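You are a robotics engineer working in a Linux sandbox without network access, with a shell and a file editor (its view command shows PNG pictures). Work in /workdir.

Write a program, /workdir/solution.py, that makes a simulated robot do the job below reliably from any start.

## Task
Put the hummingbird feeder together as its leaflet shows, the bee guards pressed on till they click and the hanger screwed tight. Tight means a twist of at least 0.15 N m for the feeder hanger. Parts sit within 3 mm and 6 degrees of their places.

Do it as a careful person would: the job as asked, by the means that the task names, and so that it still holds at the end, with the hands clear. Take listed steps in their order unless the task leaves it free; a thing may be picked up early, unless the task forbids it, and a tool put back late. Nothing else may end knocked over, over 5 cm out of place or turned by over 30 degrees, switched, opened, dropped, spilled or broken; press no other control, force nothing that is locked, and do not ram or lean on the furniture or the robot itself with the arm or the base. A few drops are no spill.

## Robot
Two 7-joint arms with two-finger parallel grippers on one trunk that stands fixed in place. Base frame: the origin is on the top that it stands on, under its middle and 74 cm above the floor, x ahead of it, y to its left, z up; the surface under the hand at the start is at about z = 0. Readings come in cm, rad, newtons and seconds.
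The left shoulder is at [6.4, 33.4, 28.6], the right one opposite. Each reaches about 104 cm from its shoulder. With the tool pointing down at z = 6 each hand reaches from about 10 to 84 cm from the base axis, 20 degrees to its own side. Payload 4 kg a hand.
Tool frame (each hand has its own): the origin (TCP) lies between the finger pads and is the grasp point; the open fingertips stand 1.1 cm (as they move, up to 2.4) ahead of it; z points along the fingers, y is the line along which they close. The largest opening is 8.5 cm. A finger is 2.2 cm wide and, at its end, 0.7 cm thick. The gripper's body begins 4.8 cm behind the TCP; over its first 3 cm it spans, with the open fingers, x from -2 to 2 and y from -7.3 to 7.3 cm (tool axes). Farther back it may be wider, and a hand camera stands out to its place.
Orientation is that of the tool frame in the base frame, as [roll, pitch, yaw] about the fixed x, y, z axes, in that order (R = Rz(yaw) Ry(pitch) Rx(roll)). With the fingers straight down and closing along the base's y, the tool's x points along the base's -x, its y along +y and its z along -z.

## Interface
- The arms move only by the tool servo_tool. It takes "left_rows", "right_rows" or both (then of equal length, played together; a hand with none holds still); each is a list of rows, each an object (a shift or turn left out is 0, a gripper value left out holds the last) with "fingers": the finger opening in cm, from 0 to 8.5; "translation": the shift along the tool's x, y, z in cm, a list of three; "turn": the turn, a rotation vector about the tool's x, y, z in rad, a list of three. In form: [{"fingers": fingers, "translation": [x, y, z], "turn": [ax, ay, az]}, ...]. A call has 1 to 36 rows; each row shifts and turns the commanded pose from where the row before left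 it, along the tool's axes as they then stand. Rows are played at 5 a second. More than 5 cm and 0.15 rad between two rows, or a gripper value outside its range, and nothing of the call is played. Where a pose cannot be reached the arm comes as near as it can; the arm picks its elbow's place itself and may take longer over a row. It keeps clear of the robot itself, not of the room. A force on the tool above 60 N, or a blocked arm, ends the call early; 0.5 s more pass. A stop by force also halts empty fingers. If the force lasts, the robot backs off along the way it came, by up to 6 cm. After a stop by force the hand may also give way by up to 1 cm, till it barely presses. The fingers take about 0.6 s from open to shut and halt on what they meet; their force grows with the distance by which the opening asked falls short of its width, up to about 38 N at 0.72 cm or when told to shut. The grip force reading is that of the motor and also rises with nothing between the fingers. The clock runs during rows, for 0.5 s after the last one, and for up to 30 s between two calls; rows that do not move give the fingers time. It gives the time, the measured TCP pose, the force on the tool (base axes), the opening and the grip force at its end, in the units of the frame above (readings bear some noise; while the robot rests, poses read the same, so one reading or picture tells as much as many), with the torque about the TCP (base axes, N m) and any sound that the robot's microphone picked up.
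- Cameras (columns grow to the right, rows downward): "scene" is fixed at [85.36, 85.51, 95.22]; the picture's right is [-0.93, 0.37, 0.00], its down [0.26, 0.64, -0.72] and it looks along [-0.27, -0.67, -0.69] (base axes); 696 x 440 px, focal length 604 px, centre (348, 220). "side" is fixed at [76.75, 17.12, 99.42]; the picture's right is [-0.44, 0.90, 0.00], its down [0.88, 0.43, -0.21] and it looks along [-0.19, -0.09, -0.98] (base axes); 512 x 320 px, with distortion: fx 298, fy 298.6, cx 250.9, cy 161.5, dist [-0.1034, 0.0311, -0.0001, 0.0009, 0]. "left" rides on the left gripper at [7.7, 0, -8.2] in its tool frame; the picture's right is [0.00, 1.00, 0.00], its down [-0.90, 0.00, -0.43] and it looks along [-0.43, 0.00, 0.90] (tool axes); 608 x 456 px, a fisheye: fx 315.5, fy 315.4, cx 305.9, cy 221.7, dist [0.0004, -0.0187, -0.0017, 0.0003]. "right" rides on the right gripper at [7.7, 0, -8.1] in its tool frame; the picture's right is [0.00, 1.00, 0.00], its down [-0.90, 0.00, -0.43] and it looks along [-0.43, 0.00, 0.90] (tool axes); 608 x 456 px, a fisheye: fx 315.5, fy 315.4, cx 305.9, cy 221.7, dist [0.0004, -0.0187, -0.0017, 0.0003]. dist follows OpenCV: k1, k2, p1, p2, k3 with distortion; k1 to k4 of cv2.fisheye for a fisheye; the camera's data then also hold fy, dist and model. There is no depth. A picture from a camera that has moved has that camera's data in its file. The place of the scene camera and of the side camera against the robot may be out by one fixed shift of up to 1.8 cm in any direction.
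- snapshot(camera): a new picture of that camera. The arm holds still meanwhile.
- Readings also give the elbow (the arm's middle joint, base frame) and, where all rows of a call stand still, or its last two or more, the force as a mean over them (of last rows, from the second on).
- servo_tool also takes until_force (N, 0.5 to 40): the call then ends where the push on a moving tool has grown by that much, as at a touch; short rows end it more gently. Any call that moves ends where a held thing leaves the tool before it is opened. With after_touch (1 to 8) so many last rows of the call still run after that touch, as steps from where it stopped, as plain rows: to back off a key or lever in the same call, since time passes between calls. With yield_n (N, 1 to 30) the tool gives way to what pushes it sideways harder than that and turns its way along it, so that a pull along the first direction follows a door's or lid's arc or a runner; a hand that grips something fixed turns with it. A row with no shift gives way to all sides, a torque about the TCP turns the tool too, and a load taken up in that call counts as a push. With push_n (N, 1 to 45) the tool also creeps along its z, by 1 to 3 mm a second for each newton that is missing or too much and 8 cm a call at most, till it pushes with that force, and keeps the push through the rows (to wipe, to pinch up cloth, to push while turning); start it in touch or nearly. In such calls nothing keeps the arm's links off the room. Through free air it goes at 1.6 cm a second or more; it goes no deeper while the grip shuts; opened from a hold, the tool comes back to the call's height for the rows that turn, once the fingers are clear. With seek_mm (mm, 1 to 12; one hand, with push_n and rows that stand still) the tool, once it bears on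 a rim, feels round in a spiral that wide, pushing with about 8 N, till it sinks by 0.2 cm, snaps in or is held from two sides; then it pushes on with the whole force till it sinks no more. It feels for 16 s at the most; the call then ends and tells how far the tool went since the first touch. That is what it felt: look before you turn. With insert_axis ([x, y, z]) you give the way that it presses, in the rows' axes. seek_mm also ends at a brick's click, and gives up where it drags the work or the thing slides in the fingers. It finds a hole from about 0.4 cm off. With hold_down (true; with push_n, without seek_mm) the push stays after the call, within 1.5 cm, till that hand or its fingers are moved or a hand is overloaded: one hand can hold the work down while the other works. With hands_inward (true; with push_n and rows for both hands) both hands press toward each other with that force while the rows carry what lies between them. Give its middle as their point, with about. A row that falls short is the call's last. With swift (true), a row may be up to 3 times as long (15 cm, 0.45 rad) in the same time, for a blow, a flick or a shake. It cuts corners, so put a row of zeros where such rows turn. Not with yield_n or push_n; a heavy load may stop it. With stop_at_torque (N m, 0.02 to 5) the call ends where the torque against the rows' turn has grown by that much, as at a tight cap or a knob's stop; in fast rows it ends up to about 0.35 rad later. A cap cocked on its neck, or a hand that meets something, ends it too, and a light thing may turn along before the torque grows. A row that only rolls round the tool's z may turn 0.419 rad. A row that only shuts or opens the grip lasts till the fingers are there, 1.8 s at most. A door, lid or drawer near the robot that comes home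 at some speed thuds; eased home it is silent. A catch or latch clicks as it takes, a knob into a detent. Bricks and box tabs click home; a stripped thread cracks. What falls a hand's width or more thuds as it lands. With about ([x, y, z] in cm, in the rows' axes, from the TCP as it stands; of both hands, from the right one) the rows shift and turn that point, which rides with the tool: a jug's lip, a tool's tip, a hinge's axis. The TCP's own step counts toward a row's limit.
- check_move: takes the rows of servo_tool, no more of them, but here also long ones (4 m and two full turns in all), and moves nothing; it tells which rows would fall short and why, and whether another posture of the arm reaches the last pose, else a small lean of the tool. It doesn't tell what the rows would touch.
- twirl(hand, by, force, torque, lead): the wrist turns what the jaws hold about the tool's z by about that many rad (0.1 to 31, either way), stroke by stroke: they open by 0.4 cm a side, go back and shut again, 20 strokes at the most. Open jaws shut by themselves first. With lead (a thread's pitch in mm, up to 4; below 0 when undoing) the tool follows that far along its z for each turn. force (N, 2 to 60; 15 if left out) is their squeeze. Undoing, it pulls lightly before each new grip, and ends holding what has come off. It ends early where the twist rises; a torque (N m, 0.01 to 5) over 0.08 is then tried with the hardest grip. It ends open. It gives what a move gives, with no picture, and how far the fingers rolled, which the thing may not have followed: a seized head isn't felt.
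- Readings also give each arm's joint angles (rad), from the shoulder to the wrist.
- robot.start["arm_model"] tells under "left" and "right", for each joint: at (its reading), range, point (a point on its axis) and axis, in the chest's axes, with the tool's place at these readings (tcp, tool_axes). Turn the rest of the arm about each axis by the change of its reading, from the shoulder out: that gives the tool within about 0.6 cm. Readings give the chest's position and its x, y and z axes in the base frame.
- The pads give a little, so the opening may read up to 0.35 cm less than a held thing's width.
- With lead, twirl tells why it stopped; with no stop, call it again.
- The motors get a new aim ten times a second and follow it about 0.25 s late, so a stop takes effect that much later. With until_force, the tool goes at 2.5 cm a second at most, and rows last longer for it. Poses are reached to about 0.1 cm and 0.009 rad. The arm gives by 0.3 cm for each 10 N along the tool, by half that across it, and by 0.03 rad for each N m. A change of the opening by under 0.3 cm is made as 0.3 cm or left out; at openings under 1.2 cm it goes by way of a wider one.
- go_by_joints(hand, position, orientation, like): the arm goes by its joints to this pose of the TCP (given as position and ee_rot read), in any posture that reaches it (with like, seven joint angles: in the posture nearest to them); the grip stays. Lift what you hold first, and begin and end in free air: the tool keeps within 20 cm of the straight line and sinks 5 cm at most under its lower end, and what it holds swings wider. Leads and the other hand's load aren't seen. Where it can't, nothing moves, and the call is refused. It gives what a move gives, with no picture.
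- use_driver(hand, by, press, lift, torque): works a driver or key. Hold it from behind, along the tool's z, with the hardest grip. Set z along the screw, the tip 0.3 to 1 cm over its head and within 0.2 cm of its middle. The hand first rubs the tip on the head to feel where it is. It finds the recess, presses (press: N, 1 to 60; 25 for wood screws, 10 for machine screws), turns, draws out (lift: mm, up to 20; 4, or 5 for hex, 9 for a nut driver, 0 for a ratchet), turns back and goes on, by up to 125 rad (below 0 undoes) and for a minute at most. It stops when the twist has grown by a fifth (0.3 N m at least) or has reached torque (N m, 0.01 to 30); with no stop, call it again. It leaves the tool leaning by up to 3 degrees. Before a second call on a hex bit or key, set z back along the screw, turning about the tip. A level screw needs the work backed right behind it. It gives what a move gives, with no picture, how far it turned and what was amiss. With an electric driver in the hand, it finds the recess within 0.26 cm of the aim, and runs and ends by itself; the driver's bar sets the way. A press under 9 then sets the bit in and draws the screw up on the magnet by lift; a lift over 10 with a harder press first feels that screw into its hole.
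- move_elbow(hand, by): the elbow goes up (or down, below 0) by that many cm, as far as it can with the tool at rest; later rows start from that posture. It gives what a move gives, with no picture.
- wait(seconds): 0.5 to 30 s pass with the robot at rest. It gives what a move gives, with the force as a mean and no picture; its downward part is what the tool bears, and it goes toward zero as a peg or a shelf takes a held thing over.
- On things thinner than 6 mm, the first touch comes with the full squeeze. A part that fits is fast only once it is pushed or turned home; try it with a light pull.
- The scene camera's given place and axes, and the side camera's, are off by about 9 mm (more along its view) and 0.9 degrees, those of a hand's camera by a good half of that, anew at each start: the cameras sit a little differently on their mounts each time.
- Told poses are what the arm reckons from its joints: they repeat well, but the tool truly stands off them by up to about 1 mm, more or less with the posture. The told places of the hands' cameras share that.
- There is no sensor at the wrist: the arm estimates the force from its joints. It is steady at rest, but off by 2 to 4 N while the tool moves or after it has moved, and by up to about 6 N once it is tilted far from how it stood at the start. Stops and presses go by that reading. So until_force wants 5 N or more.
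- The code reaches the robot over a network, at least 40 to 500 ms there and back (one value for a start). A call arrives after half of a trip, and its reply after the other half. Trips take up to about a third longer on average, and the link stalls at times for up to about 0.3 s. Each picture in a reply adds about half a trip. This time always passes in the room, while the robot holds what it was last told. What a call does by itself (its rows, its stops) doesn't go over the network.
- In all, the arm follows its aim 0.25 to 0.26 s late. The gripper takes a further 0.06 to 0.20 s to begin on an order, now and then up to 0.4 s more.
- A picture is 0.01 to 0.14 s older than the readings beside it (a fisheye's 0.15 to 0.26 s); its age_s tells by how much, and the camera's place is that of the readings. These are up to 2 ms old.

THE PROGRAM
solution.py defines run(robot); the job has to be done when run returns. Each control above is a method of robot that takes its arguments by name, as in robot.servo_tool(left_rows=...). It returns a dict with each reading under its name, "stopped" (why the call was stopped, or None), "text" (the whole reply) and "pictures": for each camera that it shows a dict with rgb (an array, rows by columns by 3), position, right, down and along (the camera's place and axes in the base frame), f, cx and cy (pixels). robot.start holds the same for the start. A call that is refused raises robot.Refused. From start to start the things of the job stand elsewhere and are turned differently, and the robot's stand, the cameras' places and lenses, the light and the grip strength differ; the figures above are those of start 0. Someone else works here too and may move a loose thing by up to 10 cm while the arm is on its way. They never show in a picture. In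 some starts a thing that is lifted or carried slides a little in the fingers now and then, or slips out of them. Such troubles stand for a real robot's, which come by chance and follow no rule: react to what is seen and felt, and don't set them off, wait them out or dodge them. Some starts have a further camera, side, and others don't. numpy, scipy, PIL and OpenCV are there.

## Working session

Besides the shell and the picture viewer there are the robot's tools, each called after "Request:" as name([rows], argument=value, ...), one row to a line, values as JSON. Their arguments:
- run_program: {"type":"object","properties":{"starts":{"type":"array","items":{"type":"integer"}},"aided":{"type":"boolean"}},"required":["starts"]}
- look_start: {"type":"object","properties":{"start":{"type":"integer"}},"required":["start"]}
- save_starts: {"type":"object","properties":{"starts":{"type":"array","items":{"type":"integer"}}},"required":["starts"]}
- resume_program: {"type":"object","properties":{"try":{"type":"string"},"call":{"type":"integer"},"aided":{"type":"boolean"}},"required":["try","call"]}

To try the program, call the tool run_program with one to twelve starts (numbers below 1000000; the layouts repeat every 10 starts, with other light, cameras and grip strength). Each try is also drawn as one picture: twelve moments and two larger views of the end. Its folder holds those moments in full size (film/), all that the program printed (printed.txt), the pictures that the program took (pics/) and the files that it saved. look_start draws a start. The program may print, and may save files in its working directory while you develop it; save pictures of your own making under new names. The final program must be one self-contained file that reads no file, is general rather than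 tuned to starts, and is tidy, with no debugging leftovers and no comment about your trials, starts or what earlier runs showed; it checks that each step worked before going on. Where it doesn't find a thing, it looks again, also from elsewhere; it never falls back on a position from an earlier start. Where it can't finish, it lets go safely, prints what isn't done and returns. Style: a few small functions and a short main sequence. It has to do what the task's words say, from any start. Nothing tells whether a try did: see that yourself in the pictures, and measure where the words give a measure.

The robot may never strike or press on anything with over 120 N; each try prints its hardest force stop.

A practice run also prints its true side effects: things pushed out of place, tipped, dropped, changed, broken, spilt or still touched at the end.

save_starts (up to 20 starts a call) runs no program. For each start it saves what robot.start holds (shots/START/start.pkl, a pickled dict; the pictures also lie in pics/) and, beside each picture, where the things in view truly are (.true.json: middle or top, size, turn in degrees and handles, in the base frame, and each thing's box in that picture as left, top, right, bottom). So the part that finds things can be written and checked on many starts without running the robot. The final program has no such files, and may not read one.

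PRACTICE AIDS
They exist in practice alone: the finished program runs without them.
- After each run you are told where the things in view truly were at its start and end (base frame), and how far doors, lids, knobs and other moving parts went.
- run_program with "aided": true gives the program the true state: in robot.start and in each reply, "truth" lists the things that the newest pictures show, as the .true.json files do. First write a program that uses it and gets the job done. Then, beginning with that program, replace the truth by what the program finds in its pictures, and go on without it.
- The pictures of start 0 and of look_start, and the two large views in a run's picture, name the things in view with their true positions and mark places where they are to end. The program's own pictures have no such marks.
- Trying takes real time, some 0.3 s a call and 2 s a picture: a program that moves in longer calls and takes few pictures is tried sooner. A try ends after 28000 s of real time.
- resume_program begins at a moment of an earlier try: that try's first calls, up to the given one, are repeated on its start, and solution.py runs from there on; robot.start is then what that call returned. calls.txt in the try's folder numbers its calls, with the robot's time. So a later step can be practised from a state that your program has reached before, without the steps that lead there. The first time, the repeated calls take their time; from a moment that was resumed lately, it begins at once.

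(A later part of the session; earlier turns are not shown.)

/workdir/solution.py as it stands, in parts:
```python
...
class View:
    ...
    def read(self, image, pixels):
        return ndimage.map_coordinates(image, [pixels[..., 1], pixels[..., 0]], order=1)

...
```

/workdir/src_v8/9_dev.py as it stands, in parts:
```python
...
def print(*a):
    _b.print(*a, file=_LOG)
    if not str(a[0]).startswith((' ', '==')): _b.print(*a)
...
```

Request:
run_program(starts=[122,123,124,125,126,127,128,129,130,131,48218,530909])

```text
start 122: the program ran to its end; ended at 933 s after 790 calls; force stops 0; side effects: none; picture: runs/056_start122/film.png
truly, at the start (base frame, cm): nectar basin middle [45.4, -2.8, 3.4], turned 98.0 degrees; feeder cover middle [43.0, -29.5, 1.5], turned 79.0 degrees; feeder flower middle [61.0, 1.0, 0.5], turned 63.0 degrees; feeder flower middle [58.5, 12.7, 0.5], turned 137.0 degrees; feeder flower middle [50.7, 10.9, 0.5], turned 113.0 degrees; feeder flower middle [47.3, 17.8, 0.5], turned 154.0 degrees; ant moat middle [59.1, 26.4, 0.9], turned 81.0 degrees; bee guard middle [44.9, 8.5, 0.8], turned 119.0 degrees; bee guard middle [41.0, 16.0, 0.8], turned 112.0 degrees; bee guard middle [37.7, 12.2, 0.8], turned 95.0 degrees; bee guard middle [35.2, 20.0, 0.8], turned 109.0 degrees; feeder hanger middle [42.8, 30.3, 5.3], turned 112.0 degrees; pulp cup middle [32.0, -56.2, 3.5], turned 90.0 degrees; feeder leaflet middle [22.3, 6.5, 13.3], turned 90.0 degrees; juice cup middle [34.5, -66.8, 3.5], turned 90.0 degrees
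truly, at the end (base frame, cm): nectar basin middle [45.0, -2.4, 3.4], turned 18.0 degrees; feeder cover middle [45.1, -2.4, 4.3], turned -2.0 degrees; feeder flower middle [41.3, -6.0, 4.5], turned 0.0 degrees; feeder flower middle [41.6, 1.3, 4.5], turned 72.0 degrees; feeder flower middle [48.6, -6.2, 4.5], turned -2.0 degrees; feeder flower middle [48.9, 1.1, 4.5], turned 73.0 degrees; ant moat middle [45.0, -2.5, 6.0], turned 0.0 degrees; bee guard middle [48.9, 1.1, 5.5], turned 38.0 degrees; bee guard middle [41.5, 1.3, 5.5], turned 32.0 degrees; bee guard middle [48.7, -6.2, 5.5], turned 15.0 degrees; bee guard middle [41.3, -6.0, 5.5], turned 28.0 degrees; feeder hanger middle [45.0, -2.4, 10.9], turned 20.0 degrees; pulp cup middle [32.0, -56.2, 3.5], turned 90.0 degrees; feeder leaflet middle [22.3, 6.5, 13.3], turned 90.0 degrees; juice cup middle [34.5, -66.8, 3.5], turned 90.0 degrees; juicer auger middle [15.5, -55.8, 3.5], turned 90.0 degrees
The feeder is put together.

start 123: the program ran to its end; ended at 1103 s after 838 calls; force stops 0; side effects: none; picture: runs/056_start123/film.png
truly, at the start (base frame, cm): nectar basin middle [46.9, -4.2, 3.4], turned 98.0 degrees; feeder cover middle [50.9, -29.5, 1.5], turned 99.0 degrees; feeder flower middle [59.1, 5.9, 0.5], turned 99.0 degrees; feeder flower middle [64.8, 12.3, 0.5], turned 110.0 degrees; feeder flower middle [48.2, 9.6, 0.5], turned 134.0 degrees; feeder flower middle [54.9, 13.0, 0.5], turned 121.0 degrees; ant moat middle [48.7, 25.1, 0.9], turned 123.0 degrees; bee guard middle [53.3, 7.3, 0.8], turned 70.0 degrees; bee guard middle [40.5, 14.9, 0.8], turned 109.0 degrees; bee guard middle [35.4, 14.2, 0.8], turned 123.0 degrees; bee guard middle [35.5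, 6.7, 0.8], turned 73.0 degrees; feeder hanger middle [34.6, 27.6, 5.3], turned 90.0 degrees; feeder leaflet middle [21.3, -2.1, 13.3], turned 91.0 degrees
truly, at the end (base frame, cm): nectar basin middle [46.8, -3.7, 3.4], turned 42.0 degrees; feeder cover middle [46.7, -3.6, 4.3], turned 44.0 degrees; feeder flower middle [41.6, -3.6, 4.5], turned 45.0 degrees; feeder flower middle [46.7, -8.8, 4.5], turned 42.0 degrees; feeder flower middle [51.9, -3.7, 4.5], turned 45.0 degrees; feeder flower middle [46.7, 1.5, 4.5], turned 43.0 degrees; ant moat middle [46.7, -3.7, 6.0], turned 81.0 degrees; bee guard middle [46.8, 1.6, 5.5], turned 15.0 degrees; bee guard middle [41.5, -3.5, 5.5], turned 53.0 degrees; bee guard middle [51.9, -3.7, 5.5], turned 66.0 degrees; bee guard middle [46.6, -8.8, 5.5], turned 17.0 degrees; feeder hanger middle [46.8, -3.7, 10.9], turned 22.0 degrees; pulp cup middle [32.0, -56.2, 3.5], turned 90.0 degrees; juice cup middle [34.5, -66.8, 3.5], turned 90.0 degrees; juicer auger middle [15.5, -55.8, 3.5], turned 90.0 degrees
put_all: the left hand was stopped: stopped in row 2 (left hand): the held thing left the tool; the commanded pose is now the measured one
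The feeder is put together.

start 124: the program ran to its end; ended at 939 s after 793 calls; force stops 0; side effects: none; picture: runs/056_start124/film.png
truly, at the start (base frame, cm): nectar basin middle [45.6, -4.7, 3.4], turned 98.0 degrees; feeder cover middle [47.5, -29.9, 1.5], turned 62.0 degrees; feeder flower middle [59.6, 7.7, 0.5], turned 115.0 degrees; feeder flower middle [59.1, 14.5, 0.5], turned 116.0 degrees; feeder flower middle [50.2, 8.6, 0.5], turned 130.0 degrees; feeder flower middle [48.6, 15.9, 0.5], turned 126.0 degrees; ant moat middle [55.4, 27.4, 0.9], turned 122.0 degrees; bee guard middle [42.8, 6.4, 0.8], turned 78.0 degrees; bee guard middle [39.7, 12.6, 0.8], turned 109.0 degrees; bee guard middle [31.8, 9.8, 0.8], turned 117.0 degrees; bee guard middle [36.0, 9.9, 0.8], turned 75.0 degrees; feeder hanger middle [32.6, 21.3, 5.3], turned 90.0 degrees; feeder leaflet middle [17.3, 4.8, 13.3], turned 86.0 degrees
truly, at the end (base frame, cm): nectar basin middle [46.9, -4.2, 3.4], turned 41.0 degrees; feeder cover middle [46.9, -4.2, 4.3], turned 10.0 degrees; feeder flower middle [44.0, -8.4, 4.5], turned 85.0 degrees; feeder flower middle [51.2, -7.1, 4.5], turned 82.0 degrees; feeder flower middle [49.9, 0.0, 4.5], turned 83.0 degrees; feeder flower middle [42.7, -1.2, 4.5], turned 83.0 degrees; ant moat middle [46.9, -4.2, 6.0], turned 66.0 degrees; bee guard middle [49.9, 0.1, 5.5], turned 23.0 degrees; bee guard middle [42.7, -1.2, 5.5], turned 53.0 degrees; bee guard middle [44.0, -8.4, 5.5], turned 60.0 degrees; bee guard middle [51.2, -7.2, 5.5], turned 18.0 degrees; feeder hanger middle [46.9, -4.2, 10.9], turned 22.0 degrees; pulp cup middle [32.0, -56.2, 3.5], turned 90.0 degrees; juice cup middle [34.5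, -66.8, 3.5], turned 90.0 degrees; juicer auger middle [15.5, -55.8, 3.5], turned 90.0 degrees
The feeder is put together.

start 125: the program ran to its end; ended at 939 s after 798 calls; force stops 0; side effects: none; picture: runs/056_start125/film.png
truly, at the start (base frame, cm): nectar basin middle [47.9, -4.2, 3.4], turned 61.0 degrees; feeder cover middle [45.6, -31.2, 1.5], turned 119.0 degrees; feeder flower middle [56.2, 10.0, 0.5], turned 83.0 degrees; feeder flower middle [58.6, 21.5, 0.5], turned 112.0 degrees; feeder flower middle [46.2, 10.8, 0.5], turned 128.0 degrees; feeder flower middle [46.0, 17.9, 0.5], turned 127.0 degrees; ant moat middle [48.5, 26.0, 0.9], turned 113.0 degrees; bee guard middle [40.1, 9.7, 0.8], turned 105.0 degrees; bee guard middle [37.8, 21.5, 0.8], turned 109.0 degrees; bee guard middle [33.5, 5.6, 0.8], turned 68.0 degrees; bee guard middle [32.4, 11.5, 0.8], turned 106.0 degrees; feeder hanger middle [40.8, 30.6, 5.3], turned 74.0 degrees; feeder leaflet middle [17.7, -0.8, 13.3], turned 96.0 degrees
truly, at the end (base frame, cm): nectar basin middle [48.6, -4.5, 3.4], turned 21.0 degrees; feeder cover middle [48.6, -4.5, 4.3], turned 78.0 degrees; feeder flower middle [44.3, -7.3, 4.5], turned 7.0 degrees; feeder flower middle [51.5, -8.8, 4.5], turned 78.0 degrees; feeder flower middle [52.9, -1.7, 4.5], turned 79.0 degrees; feeder flower middle [45.8, -0.2, 4.5], turned 76.0 degrees; ant moat middle [48.7, -4.5, 6.0], turned 72.0 degrees; bee guard middle [44.2, -7.3, 5.5], turned 63.0 degrees; bee guard middle [52.9, -1.6, 5.5], turned 69.0 degrees; bee guard middle [45.7, -0.1, 5.5], turned 27.0 degrees; bee guard middle [51.4, -8.8, 5.5], turned 66.0 degrees; feeder hanger middle [48.6, -4.5, 10.9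], turned 24.0 degrees; pulp cup middle [32.0, -56.2, 3.5], turned 90.0 degrees; juice cup middle [34.5, -66.8, 3.5], turned 90.0 degrees; juicer auger middle [15.5, -55.8, 3.5], turned 90.0 degrees
The feeder is put together.

start 126: the program ran to its end; ended at 1099 s after 807 calls; force stops 0; side effects: none; picture: runs/056_start126/film.png
truly, at the start (base frame, cm): nectar basin middle [45.7, -3.2, 3.4], turned 90.0 degrees; feeder cover middle [50.3, -31.0, 1.5], turned 124.0 degrees; feeder flower middle [64.8, 1.4, 0.5], turned 115.0 degrees; feeder flower middle [63.5, 18.3, 0.5], turned 111.0 degrees; feeder flower middle [56.0, 11.6, 0.5], turned 131.0 degrees; feeder flower middle [54.4, 20.5, 0.5], turned 141.0 degrees; ant moat middle [47.9, 28.4, 0.9], turned 81.0 degrees; bee guard middle [34.3, 3.7, 0.8], turned 66.0 degrees; bee guard middle [43.2, 19.2, 0.8], turned 118.0 degrees; bee guard middle [35.9, 10.5, 0.8], turned 82.0 degrees; bee guard middle [47.2, 11.4, 0.8], turned 58.0 degrees; feeder hanger middle [40.8, 25.7, 5.3], turned 77.0 degrees; feeder leaflet middle [16.2, 3.8, 13.3], turned 88.0 degrees
truly, at the end (base frame, cm): nectar basin middle [46.4, -2.2, 3.4], turned 44.0 degrees; feeder cover middle [46.4, -2.1, 4.3], turned 78.0 degrees; feeder flower middle [49.2, -6.4, 4.5], turned 76.0 degrees; feeder flower middle [42.0, -4.9, 4.5], turned 74.0 degrees; feeder flower middle [43.6, 2.2, 4.5], turned 80.0 degrees; feeder flower middle [50.8, 0.6, 4.5], turned 81.0 degrees; ant moat middle [46.4, -2.2, 6.0], turned 31.0 degrees; bee guard middle [49.2, -6.5, 5.5], turned 19.0 degrees; bee guard middle [42.0, -4.9, 5.5], turned 71.0 degrees; bee guard middle [50.8, 0.7, 5.5], turned 33.0 degrees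; bee guard middle [43.6, 2.3, 5.5], turned 13.0 degrees; feeder hanger middle [46.4, -2.2, 10.9], turned 22.0 degrees; pulp cup middle [32.0, -56.2, 3.5], turned 90.0 degrees; juice cup middle [34.5, -66.8, 3.5], turned 90.0 degrees; juicer auger middle [15.5, -55.8, 3.5], turned 90.0 degrees
The feeder is put together.

start 127: the program ran to its end; ended at 1119 s after 829 calls; force stops 0; side effects: none; picture: runs/056_start127/film.png
truly, at the start (base frame, cm): nectar basin middle [45.5, -5.7, 3.4], turned 68.0 degrees; feeder cover middle [53.4, -28.8, 1.5], turned 87.0 degrees; feeder flower middle [65.9, 5.1, 0.5], turned 104.0 degrees; feeder flower middle [59.1, 17.9, 0.5], turned 122.0 degrees; feeder flower middle [57.4, 9.7, 0.5], turned 155.0 degrees; feeder flower middle [46.9, 14.5, 0.5], turned 127.0 degrees; ant moat middle [50.0, 31.0, 0.9], turned 80.0 degrees; bee guard middle [41.0, 9.5, 0.8], turned 94.0 degrees; bee guard middle [48.1, 6.6, 0.8], turned 88.0 degrees; bee guard middle [36.5, 9.9, 0.8], turned 88.0 degrees; bee guard middle [40.5, 17.3, 0.8], turned 93.0 degrees; feeder hanger middle [39.5, 21.9, 5.3], turned 78.0 degrees; feeder leaflet middle [20.1, 0.2, 13.3], turned 91.0 degrees
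truly, at the end (base frame, cm): nectar basin middle [46.2, -6.0, 3.4], turned 18.0 degrees; feeder cover middle [46.2, -6.0, 4.3], turned 41.0 degrees; feeder flower middle [41.0, -5.6, 4.5], turned 39.0 degrees; feeder flower middle [45.8, -11.1, 4.5], turned 110.0 degrees; feeder flower middle [51.4, -6.4, 4.5], turned 115.0 degrees; feeder flower middle [46.6, -0.8, 4.5], turned 116.0 degrees; ant moat middle [46.2, -5.9, 6.0], turned 34.0 degrees; bee guard middle [41.0, -5.6, 5.5], turned 49.0 degrees; bee guard middle [46.5, -0.8, 5.5], turned 41.0 degrees; bee guard middle [45.8, -11.1, 5.5], turned 41.0 degrees; bee guard middle [51.4, -6.3, 5.5], turned 48.0 degrees; feeder hanger middle [46.2, -6.0, 10.9], turned 22.0 degrees; pulp cup middle [32.0, -56.2, 3.5], turned 90.0 degrees; juice cup middle [34.5, -66.8, 3.5], turned 90.0 degrees; juicer auger middle [15.5, -55.8, 3.5], turned 90.0 degrees
put_all: the flower is not where it was
The feeder is put together.

start 128: the program ran to its end; ended at 1049 s after 803 calls; force stops 0; side effects: none; picture: runs/056_start128/film.png
truly, at the start (base frame, cm): nectar basin middle [47.8, -5.4, 3.4], turned 122.0 degrees; feeder cover middle [44.8, -29.9, 1.5], turned 106.0 degrees; feeder flower middle [55.8, 10.5, 0.5], turned 89.0 degrees; feeder flower middle [54.4, 17.9, 0.5], turned 115.0 degrees; feeder flower middle [47.8, 10.9, 0.5], turned 123.0 degrees; feeder flower middle [46.9, 19.5, 0.5], turned 132.0 degrees; ant moat middle [63.3, 16.2, 0.9], turned 66.0 degrees; bee guard middle [42.3, 13.1, 0.8], turned 115.0 degrees; bee guard middle [33.3, 14.3, 0.8], turned 64.0 degrees; bee guard middle [34.0, -1.1, 0.8], turned 97.0 degrees; bee guard middle [31.3, 20.0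, 0.8], turned 66.0 degrees; feeder hanger middle [41.4, 26.8, 5.3], turned 123.0 degrees; feeder leaflet middle [19.6, -6.2, 13.3], turned 93.0 degrees
truly, at the end (base frame, cm): nectar basin middle [47.6, -4.7, 3.4], turned 32.0 degrees; feeder cover middle [47.6, -4.6, 4.3], turned 22.0 degrees; feeder flower middle [42.8, -2.6, 4.5], turned 24.0 degrees; feeder flower middle [52.3, -6.6, 4.5], turned 22.0 degrees; feeder flower middle [49.5, 0.2, 4.5], turned 23.0 degrees; feeder flower middle [45.6, -9.3, 4.5], turned 24.0 degrees; ant moat middle [47.5, -4.6, 6.0], turned -25.0 degrees; bee guard middle [52.4, -6.6, 5.5], turned 24.0 degrees; bee guard middle [49.6, 0.2, 5.5], turned -26.0 degrees; bee guard middle [45.6, -9.4, 5.5], turned 7.0 degrees; bee guard middle [42.8, -2.6, 5.5], turned -22.0 degrees; feeder hanger middle [47.6, -4.7, 10.9], turned 22.0 degrees; pulp cup middle [32.0, -56.2, 3.5], turned 90.0 degrees; juice cup middle [34.5, -66.8, 3.5], turned 90.0 degrees; feeder leaflet middle [19.6, -6.2, 13.3], turned 93.0 degrees; juicer auger middle [15.5, -55.8, 3.5], turned 90.0 degrees
The feeder is put together.

start 129: the program ran to its end; ended at 1152 s after 799 calls; force stops 0; side effects: none; picture: runs/056_start129/film.png
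truly, at the start (base frame, cm): nectar basin middle [49.8, -5.3, 3.4], turned 98.0 degrees; feeder cover middle [53.3, -27.8, 1.5], turned 104.0 degrees; feeder flower middle [56.3, 11.2, 0.5], turned 81.0 degrees; feeder flower middle [64.8, 6.0, 0.5], turned 99.0 degrees; feeder flower middle [49.3, 9.7, 0.5], turned 129.0 degrees; feeder flower middle [47.6, 17.5, 0.5], turned 150.0 degrees; ant moat middle [50.9, 29.4, 0.9], turned 114.0 degrees; bee guard middle [43.0, 7.3, 0.8], turned 112.0 degrees; bee guard middle [42.9, 19.5, 0.8], turned 89.0 degrees; bee guard middle [36.5, 8.5, 0.8], turned 121.0 degrees; bee guard middle [37.6, 20.2, 0.8], turned 85.0 degrees; feeder hanger middle [29.0, 24.6, 5.3], turned 74.0 degrees; feeder leaflet middle [20.5, -3.6, 13.3], turned 82.0 degrees
truly, at the end (base frame, cm): nectar basin middle [50.0, -3.6, 3.4], turned 19.0 degrees; feeder cover middle [50.0, -3.7, 4.3], turned 26.0 degrees; feeder flower middle [45.1, -2.1, 4.5], turned 27.0 degrees; feeder flower middle [48.4, -8.6, 4.5], turned 24.0 degrees; feeder flower middle [51.6, 1.2, 4.5], turned 28.0 degrees; feeder flower middle [54.8, -5.3, 4.5], turned 101.0 degrees; ant moat middle [50.0, -3.6, 6.0], turned 35.0 degrees; bee guard middle [48.3, -8.6, 5.5], turned 34.0 degrees; bee guard middle [51.6, 1.3, 5.5], turned 12.0 degrees; bee guard middle [45.0, -2.0, 5.5], turned 43.0 degrees; bee guard middle [54.9, -5.3, 5.5], turned 6.0 degrees; feeder hanger middle [50.0, -3.6, 10.9], turned -15.0 degrees; pulp cup middle [32.0, -56.2, 3.5], turned 90.0 degrees; juice cup middle [34.5, -66.8, 3.5], turned 90.0 degrees; juicer auger middle [15.5, -55.8, 3.5], turned 90.0 degrees; feeder leaflet middle [20.5, -3.6, 13.3], turned 82.0 degrees
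The feeder is put together.

start 130: the program ran to its end; ended at 1218 s after 911 calls; force stops 0; side effects: none; picture: runs/056_start130/film.png
truly, at the start (base frame, cm): nectar basin middle [48.4, -3.8, 3.4], turned 78.0 degrees; feeder cover middle [52.0, -30.1, 1.5], turned 67.0 degrees; feeder flower middle [61.5, 9.1, 0.5], turned 98.0 degrees; feeder flower middle [54.7, 10.4, 0.5], turned 92.0 degrees; feeder flower middle [47.1, 9.4, 0.5], turned 144.0 degrees; feeder flower middle [48.3, 19.5, 0.5], turned 160.0 degrees; ant moat middle [57.2, 28.9, 0.9], turned 92.0 degrees; bee guard middle [37.3, 3.4, 0.8], turned 86.0 degrees; bee guard middle [39.9, 22.0, 0.8], turned 94.0 degrees; bee guard middle [35.8, 13.3, 0.8], turned 87.0 degrees; bee guard middle [39.1, 14.6, 0.8], turned 77.0 degrees; feeder hanger middle [40.1, 28.3, 5.3], turned 86.0 degrees; feeder leaflet middle [21.2, 2.5, 13.3], turned 96.0 degrees
truly, at the end (base frame, cm): nectar basin middle [49.2, -4.2, 3.4], turned 26.0 degrees; feeder cover middle [49.2, -4.2, 4.3], turned 15.0 degrees; feeder flower middle [51.8, 0.3, 4.5], turned 14.0 degrees; feeder flower middle [44.7, -1.7, 4.5], turned 14.0 degrees; feeder flower middle [53.7, -6.8, 4.5], turned 89.0 degrees; feeder flower middle [46.7, -8.8, 4.5], turned 87.0 degrees; ant moat middle [49.2, -4.2, 6.0], turned 38.0 degrees; bee guard middle [51.8, 0.3, 5.5], turned 33.0 degrees; bee guard middle [46.6, -8.7, 5.5], turned 42.0 degrees; bee guard middle [44.7, -1.6, 5.5], turned 33.0 degrees; bee guard middle [53.7, -6.8, 5.5], turned 24.0 degrees; feeder hanger middle [49.2, -4.2, 10.9], turned 22.0 degrees; pulp cup middle [32.0, -56.2, 3.5], turned 90.0 degrees; juice cup middle [34.5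, -66.8, 3.5], turned 90.0 degrees; juicer auger middle [15.5, -55.8, 3.5], turned 90.0 degrees; feeder leaflet middle [21.2, 2.5, 13.3], turned 96.0 degrees
put_cover: the cover has shifted in the fingers
put_cover: the right hand was stopped: stopped in row 4 (right hand): the held thing left the tool; the commanded pose is now the measured one
put_all: the ant moat is not where it was
The feeder is put together.

start 131: the program ran to its end; ended at 1223 s after 948 calls; force stops 0; side effects: none; picture: runs/056_start131/film.png
truly, at the start (base frame, cm): nectar basin middle [41.9, -7.2, 3.4], turned 82.0 degrees; feeder cover middle [45.3, -33.4, 1.5], turned 91.0 degrees; feeder flower middle [56.2, -1.2, 0.5], turned 89.0 degrees; feeder flower middle [59.0, 8.7, 0.5], turned 125.0 degrees; feeder flower middle [51.5, 8.4, 0.5], turned 107.0 degrees; feeder flower middle [45.4, 6.5, 0.5], turned 171.0 degrees; ant moat middle [46.2, 30.1, 0.9], turned 97.0 degrees; bee guard middle [34.3, 5.5, 0.8], turned 127.0 degrees; bee guard middle [48.4, 21.7, 0.8], turned 91.0 degrees; bee guard middle [39.2, 3.6, 0.8], turned 81.0 degrees; bee guard middle [35.9, 15.6, 0.8], turned 86.0 degrees; feeder hanger middle [36.9, 22.0, 5.3], turned 124.0 degrees; feeder leaflet middle [18.5, -3.2, 13.3], turned 94.0 degrees
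truly, at the end (base frame, cm): nectar basin middle [42.8, -9.9, 3.4], turned -10.0 degrees; feeder cover middle [42.8, -9.9, 4.3], turned -1.0 degrees; feeder flower middle [46.5, -6.3, 4.5], turned 0.0 degrees; feeder flower middle [46.4, -13.6, 4.5], turned 3.0 degrees; feeder flower middle [39.1, -13.5, 4.5], turned -3.0 degrees; feeder flower middle [39.2, -6.3, 4.5], turned 71.0 degrees; ant moat middle [42.9, -9.9, 6.0], turned 6.0 degrees; bee guard middle [39.2, -6.2, 5.5], turned 35.0 degrees; bee guard middle [46.4, -13.7, 5.5], turned -1.0 degrees; bee guard middle [39.0, -13.5, 5.5], turned -11.0 degrees; bee guard middle [46.5, -6.3, 5.5], turned -8.0 degrees; feeder hanger middle [42.8, -9.9, 10.9], turned 22.0 degrees; pulp cup middle [32.0, -56.2, 3.5], turned 90.0 degrees; juice cup middle [34.5, -66.8, 3.5], turned 90.0 degrees; juicer auger middle [15.5, -55.8, 3.5], turned 90.0 degrees
put_all: the flower is not where it was
put_all: there is no room for the bee guard
The feeder is put together.

start 48218: the program ran to its end; ended at 1170 s after 824 calls; force stops 0; side effects: none; picture: runs/056_start48218/film.png
truly, at the start (base frame, cm): nectar basin middle [47.8, -5.4, 3.4], turned 122.0 degrees; feeder cover middle [44.8, -29.9, 1.5], turned 106.0 degrees; feeder flower middle [55.8, 10.5, 0.5], turned 89.0 degrees; feeder flower middle [54.4, 17.9, 0.5], turned 115.0 degrees; feeder flower middle [47.8, 10.9, 0.5], turned 123.0 degrees; feeder flower middle [46.9, 19.5, 0.5], turned 132.0 degrees; ant moat middle [63.3, 16.2, 0.9], turned 66.0 degrees; bee guard middle [42.3, 13.1, 0.8], turned 115.0 degrees; bee guard middle [33.3, 14.3, 0.8], turned 64.0 degrees; bee guard middle [34.0, -1.1, 0.8], turned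 97.0 degrees; bee guard middle [31.3, 20.0, 0.8], turned 66.0 degrees; feeder hanger middle [41.4, 26.8, 5.3], turned 123.0 degrees; feeder leaflet middle [19.6, -6.2, 13.3], turned 93.0 degrees
truly, at the end (base frame, cm): nectar basin middle [47.7, -6.0, 3.4], turned 31.0 degrees; feeder cover middle [47.7, -6.0, 4.3], turned 16.0 degrees; feeder flower middle [45.2, -10.6, 4.5], turned 16.0 degrees; feeder flower middle [43.1, -3.6, 4.5], turned 14.0 degrees; feeder flower middle [52.2, -8.5, 4.5], turned 17.0 degrees; feeder flower middle [50.2, -1.6, 4.5], turned 18.0 degrees; ant moat middle [47.7, -6.0, 6.0], turned -26.0 degrees; bee guard middle [52.2, -8.6, 5.5], turned 23.0 degrees; bee guard middle [50.2, -1.5, 5.5], turned -27.0 degrees; bee guard middle [45.1, -10.6, 5.5], turned 7.0 degrees; bee guard middle [43.1, -3.5, 5.5], turned -25.0 degrees; feeder hanger middle [47.7, -6.0, 10.9], turned 22.0 degrees; pulp cup middle [32.0, -56.2, 3.5], turned 90.0 degrees; juice cup middle [34.5, -66.8, 3.5], turned 90.0 degrees; feeder leaflet middle [19.6, -6.2, 13.3], turned 93.0 degrees; juicer auger middle [15.5, -55.8, 3.5], turned 90.0 degrees
put_cover: the cover is not where it was
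The feeder is put together.

start 530909: the program ran to its end; ended at 1028 s after 866 calls; force stops 0; side effects: none; picture: runs/056_start530909/film.png
truly, at the start (base frame, cm): nectar basin middle [49.8, -5.3, 3.4], turned 98.0 degrees; feeder cover middle [53.3, -27.8, 1.5], turned 104.0 degrees; feeder flower middle [56.3, 11.2, 0.5], turned 81.0 degrees; feeder flower middle [64.8, 6.0, 0.5], turned 99.0 degrees; feeder flower middle [49.3, 9.7, 0.5], turned 129.0 degrees; feeder flower middle [47.6, 17.5, 0.5], turned 150.0 degrees; ant moat middle [50.9, 29.4, 0.9], turned 114.0 degrees; bee guard middle [43.0, 7.3, 0.8], turned 112.0 degrees; bee guard middle [42.9, 19.5, 0.8], turned 89.0 degrees; bee guard middle [36.5, 8.5, 0.8], turned 121.0 degrees; bee guard middle [37.6, 20.2, 0.8], turned 85.0 degrees; feeder hanger middle [29.0, 24.6, 5.3], turned 74.0 degrees; feeder leaflet middle [20.5, -3.6, 13.3], turned 82.0 degrees
truly, at the end (base frame, cm): nectar basin middle [50.0, -4.9, 3.4], turned -60.0 degrees; feeder cover middle [50.0, -4.9, 4.3], turned -52.0 degrees; feeder flower middle [55.2, -5.5, 4.5], turned -50.0 degrees; feeder flower middle [44.8, -4.3, 4.5], turned -53.0 degrees; feeder flower middle [49.4, -10.1, 4.5], turned -51.0 degrees; feeder flower middle [50.6, 0.3, 4.5], turned 25.0 degrees; ant moat middle [50.0, -4.9, 6.0], turned -44.0 degrees; bee guard middle [50.6, 0.2, 5.5], turned -45.0 degrees; bee guard middle [55.2, -5.6, 5.5], turned -67.0 degrees; bee guard middle [44.9, -4.3, 5.5], turned -36.0 degrees; bee guard middle [49.4, -10.1, 5.5], turned -72.0 degrees; feeder hanger middle [50.0, -4.9, 10.9], turned -91.0 degrees; pulp cup middle [32.0, -56.2, 3.5], turned 90.0 degrees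; juice cup middle [34.5, -66.8, 3.5], turned 90.0 degrees; juicer auger middle [15.5, -55.8, 3.5], turned 90.0 degrees; feeder leaflet middle [20.5, -3.6, 13.3], turned 82.0 degrees
put_all: the flower is not where it was
The feeder is put together.
```

```bash
cd /workdir; cp -r src src_v9
```

```text
(no output)
```

```bash
cd /workdir && cmp solution.py runs/056_start122/solution.py && echo same; ls runs | tail -15; wc -l solution.py; python3 -c "import ast;ast.parse(open('solution.py').read());print('ok')"; grep -n "open(\|truth\|pickle\|imwrite" solution.py
```

```text
same
053_start118
054_start118
055_start118
056_start122
056_start123
056_start124
056_start125
056_start126
056_start127
056_start128
056_start129
056_start130
056_start131
056_start48218
056_start530909
1086 solution.py
ok
```

View /workdir/runs/056_start130/film.png

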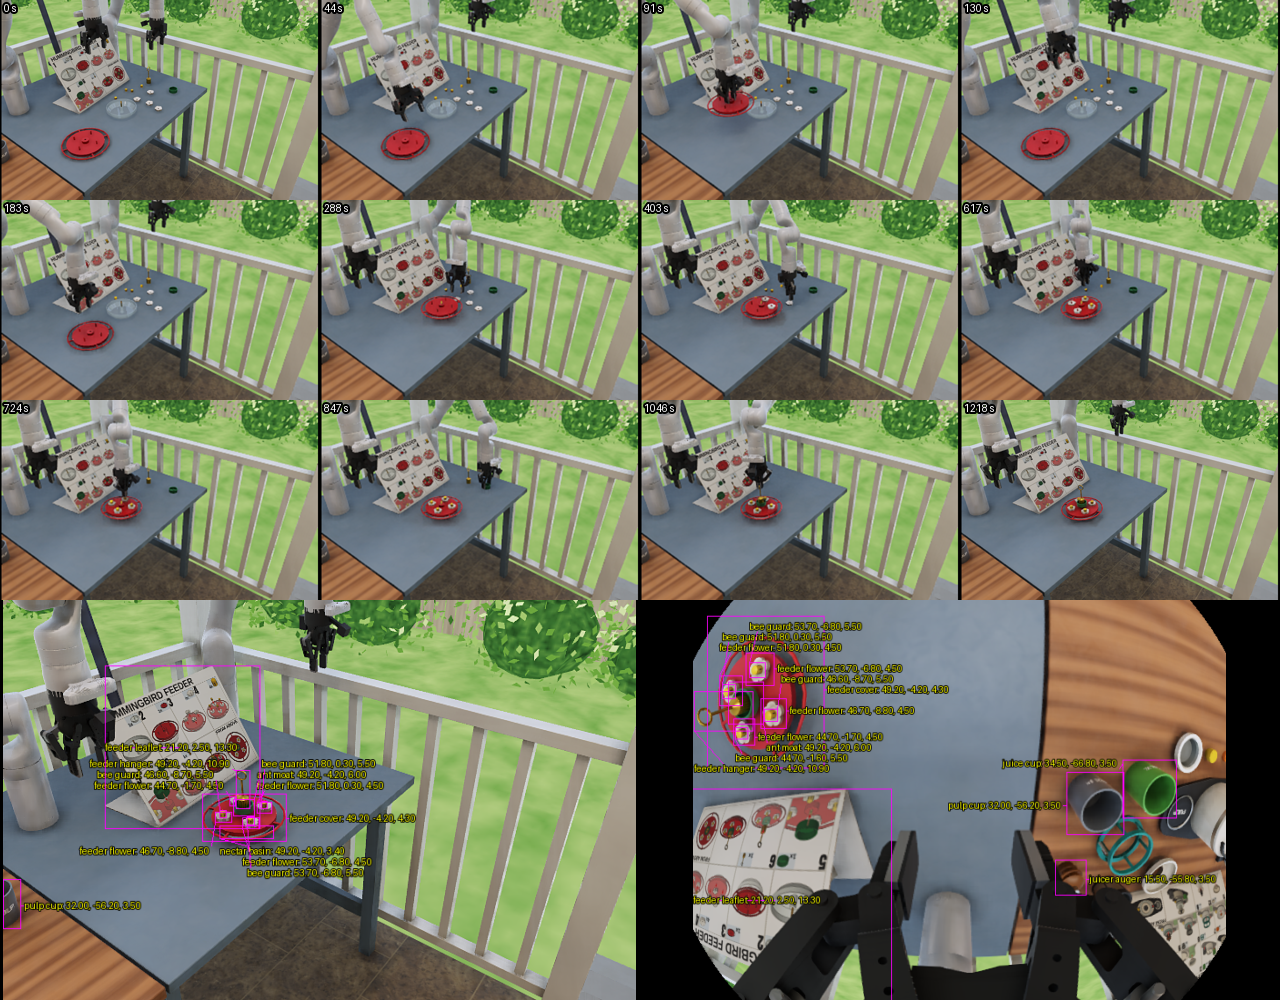

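```bash
cd /workdir && for d in runs/056_*; do echo "== $d"; head -c 900 $d/printed.txt; echo; done; ls runs/056_start130
```

```text
== runs/056_start122
The feeder is put together.

== runs/056_start123
put_all: the left hand was stopped: stopped in row 2 (left hand): the held thing left the tool; the commanded pose is now the measured one
The feeder is put together.

== runs/056_start124
The feeder is put together.

== runs/056_start125
The feeder is put together.

== runs/056_start126
The feeder is put together.

== runs/056_start127
put_all: the flower is not where it was
The feeder is put together.

== runs/056_start128
The feeder is put together.

== runs/056_start129
The feeder is put together.

== runs/056_start130
put_cover: the cover has shifted in the fingers
put_cover: the right hand was stopped: stopped in row 4 (right hand): the held thing left the tool; the commanded pose is now the measured one
put_all: the ant moat is not where it was
The feeder is put together.

== runs/056_start131
put_all: the flower is not where it was
put_all: there is no room for the bee guard
The feeder is put together.

== runs/056_start48218
put_cover: the cover is not where it was
The feeder is put together.

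== runs/056_start530909
put_all: the flower is not where it was
The feeder is put together.

calls.txt
film
film.png
pics
printed.txt
solution.py
```

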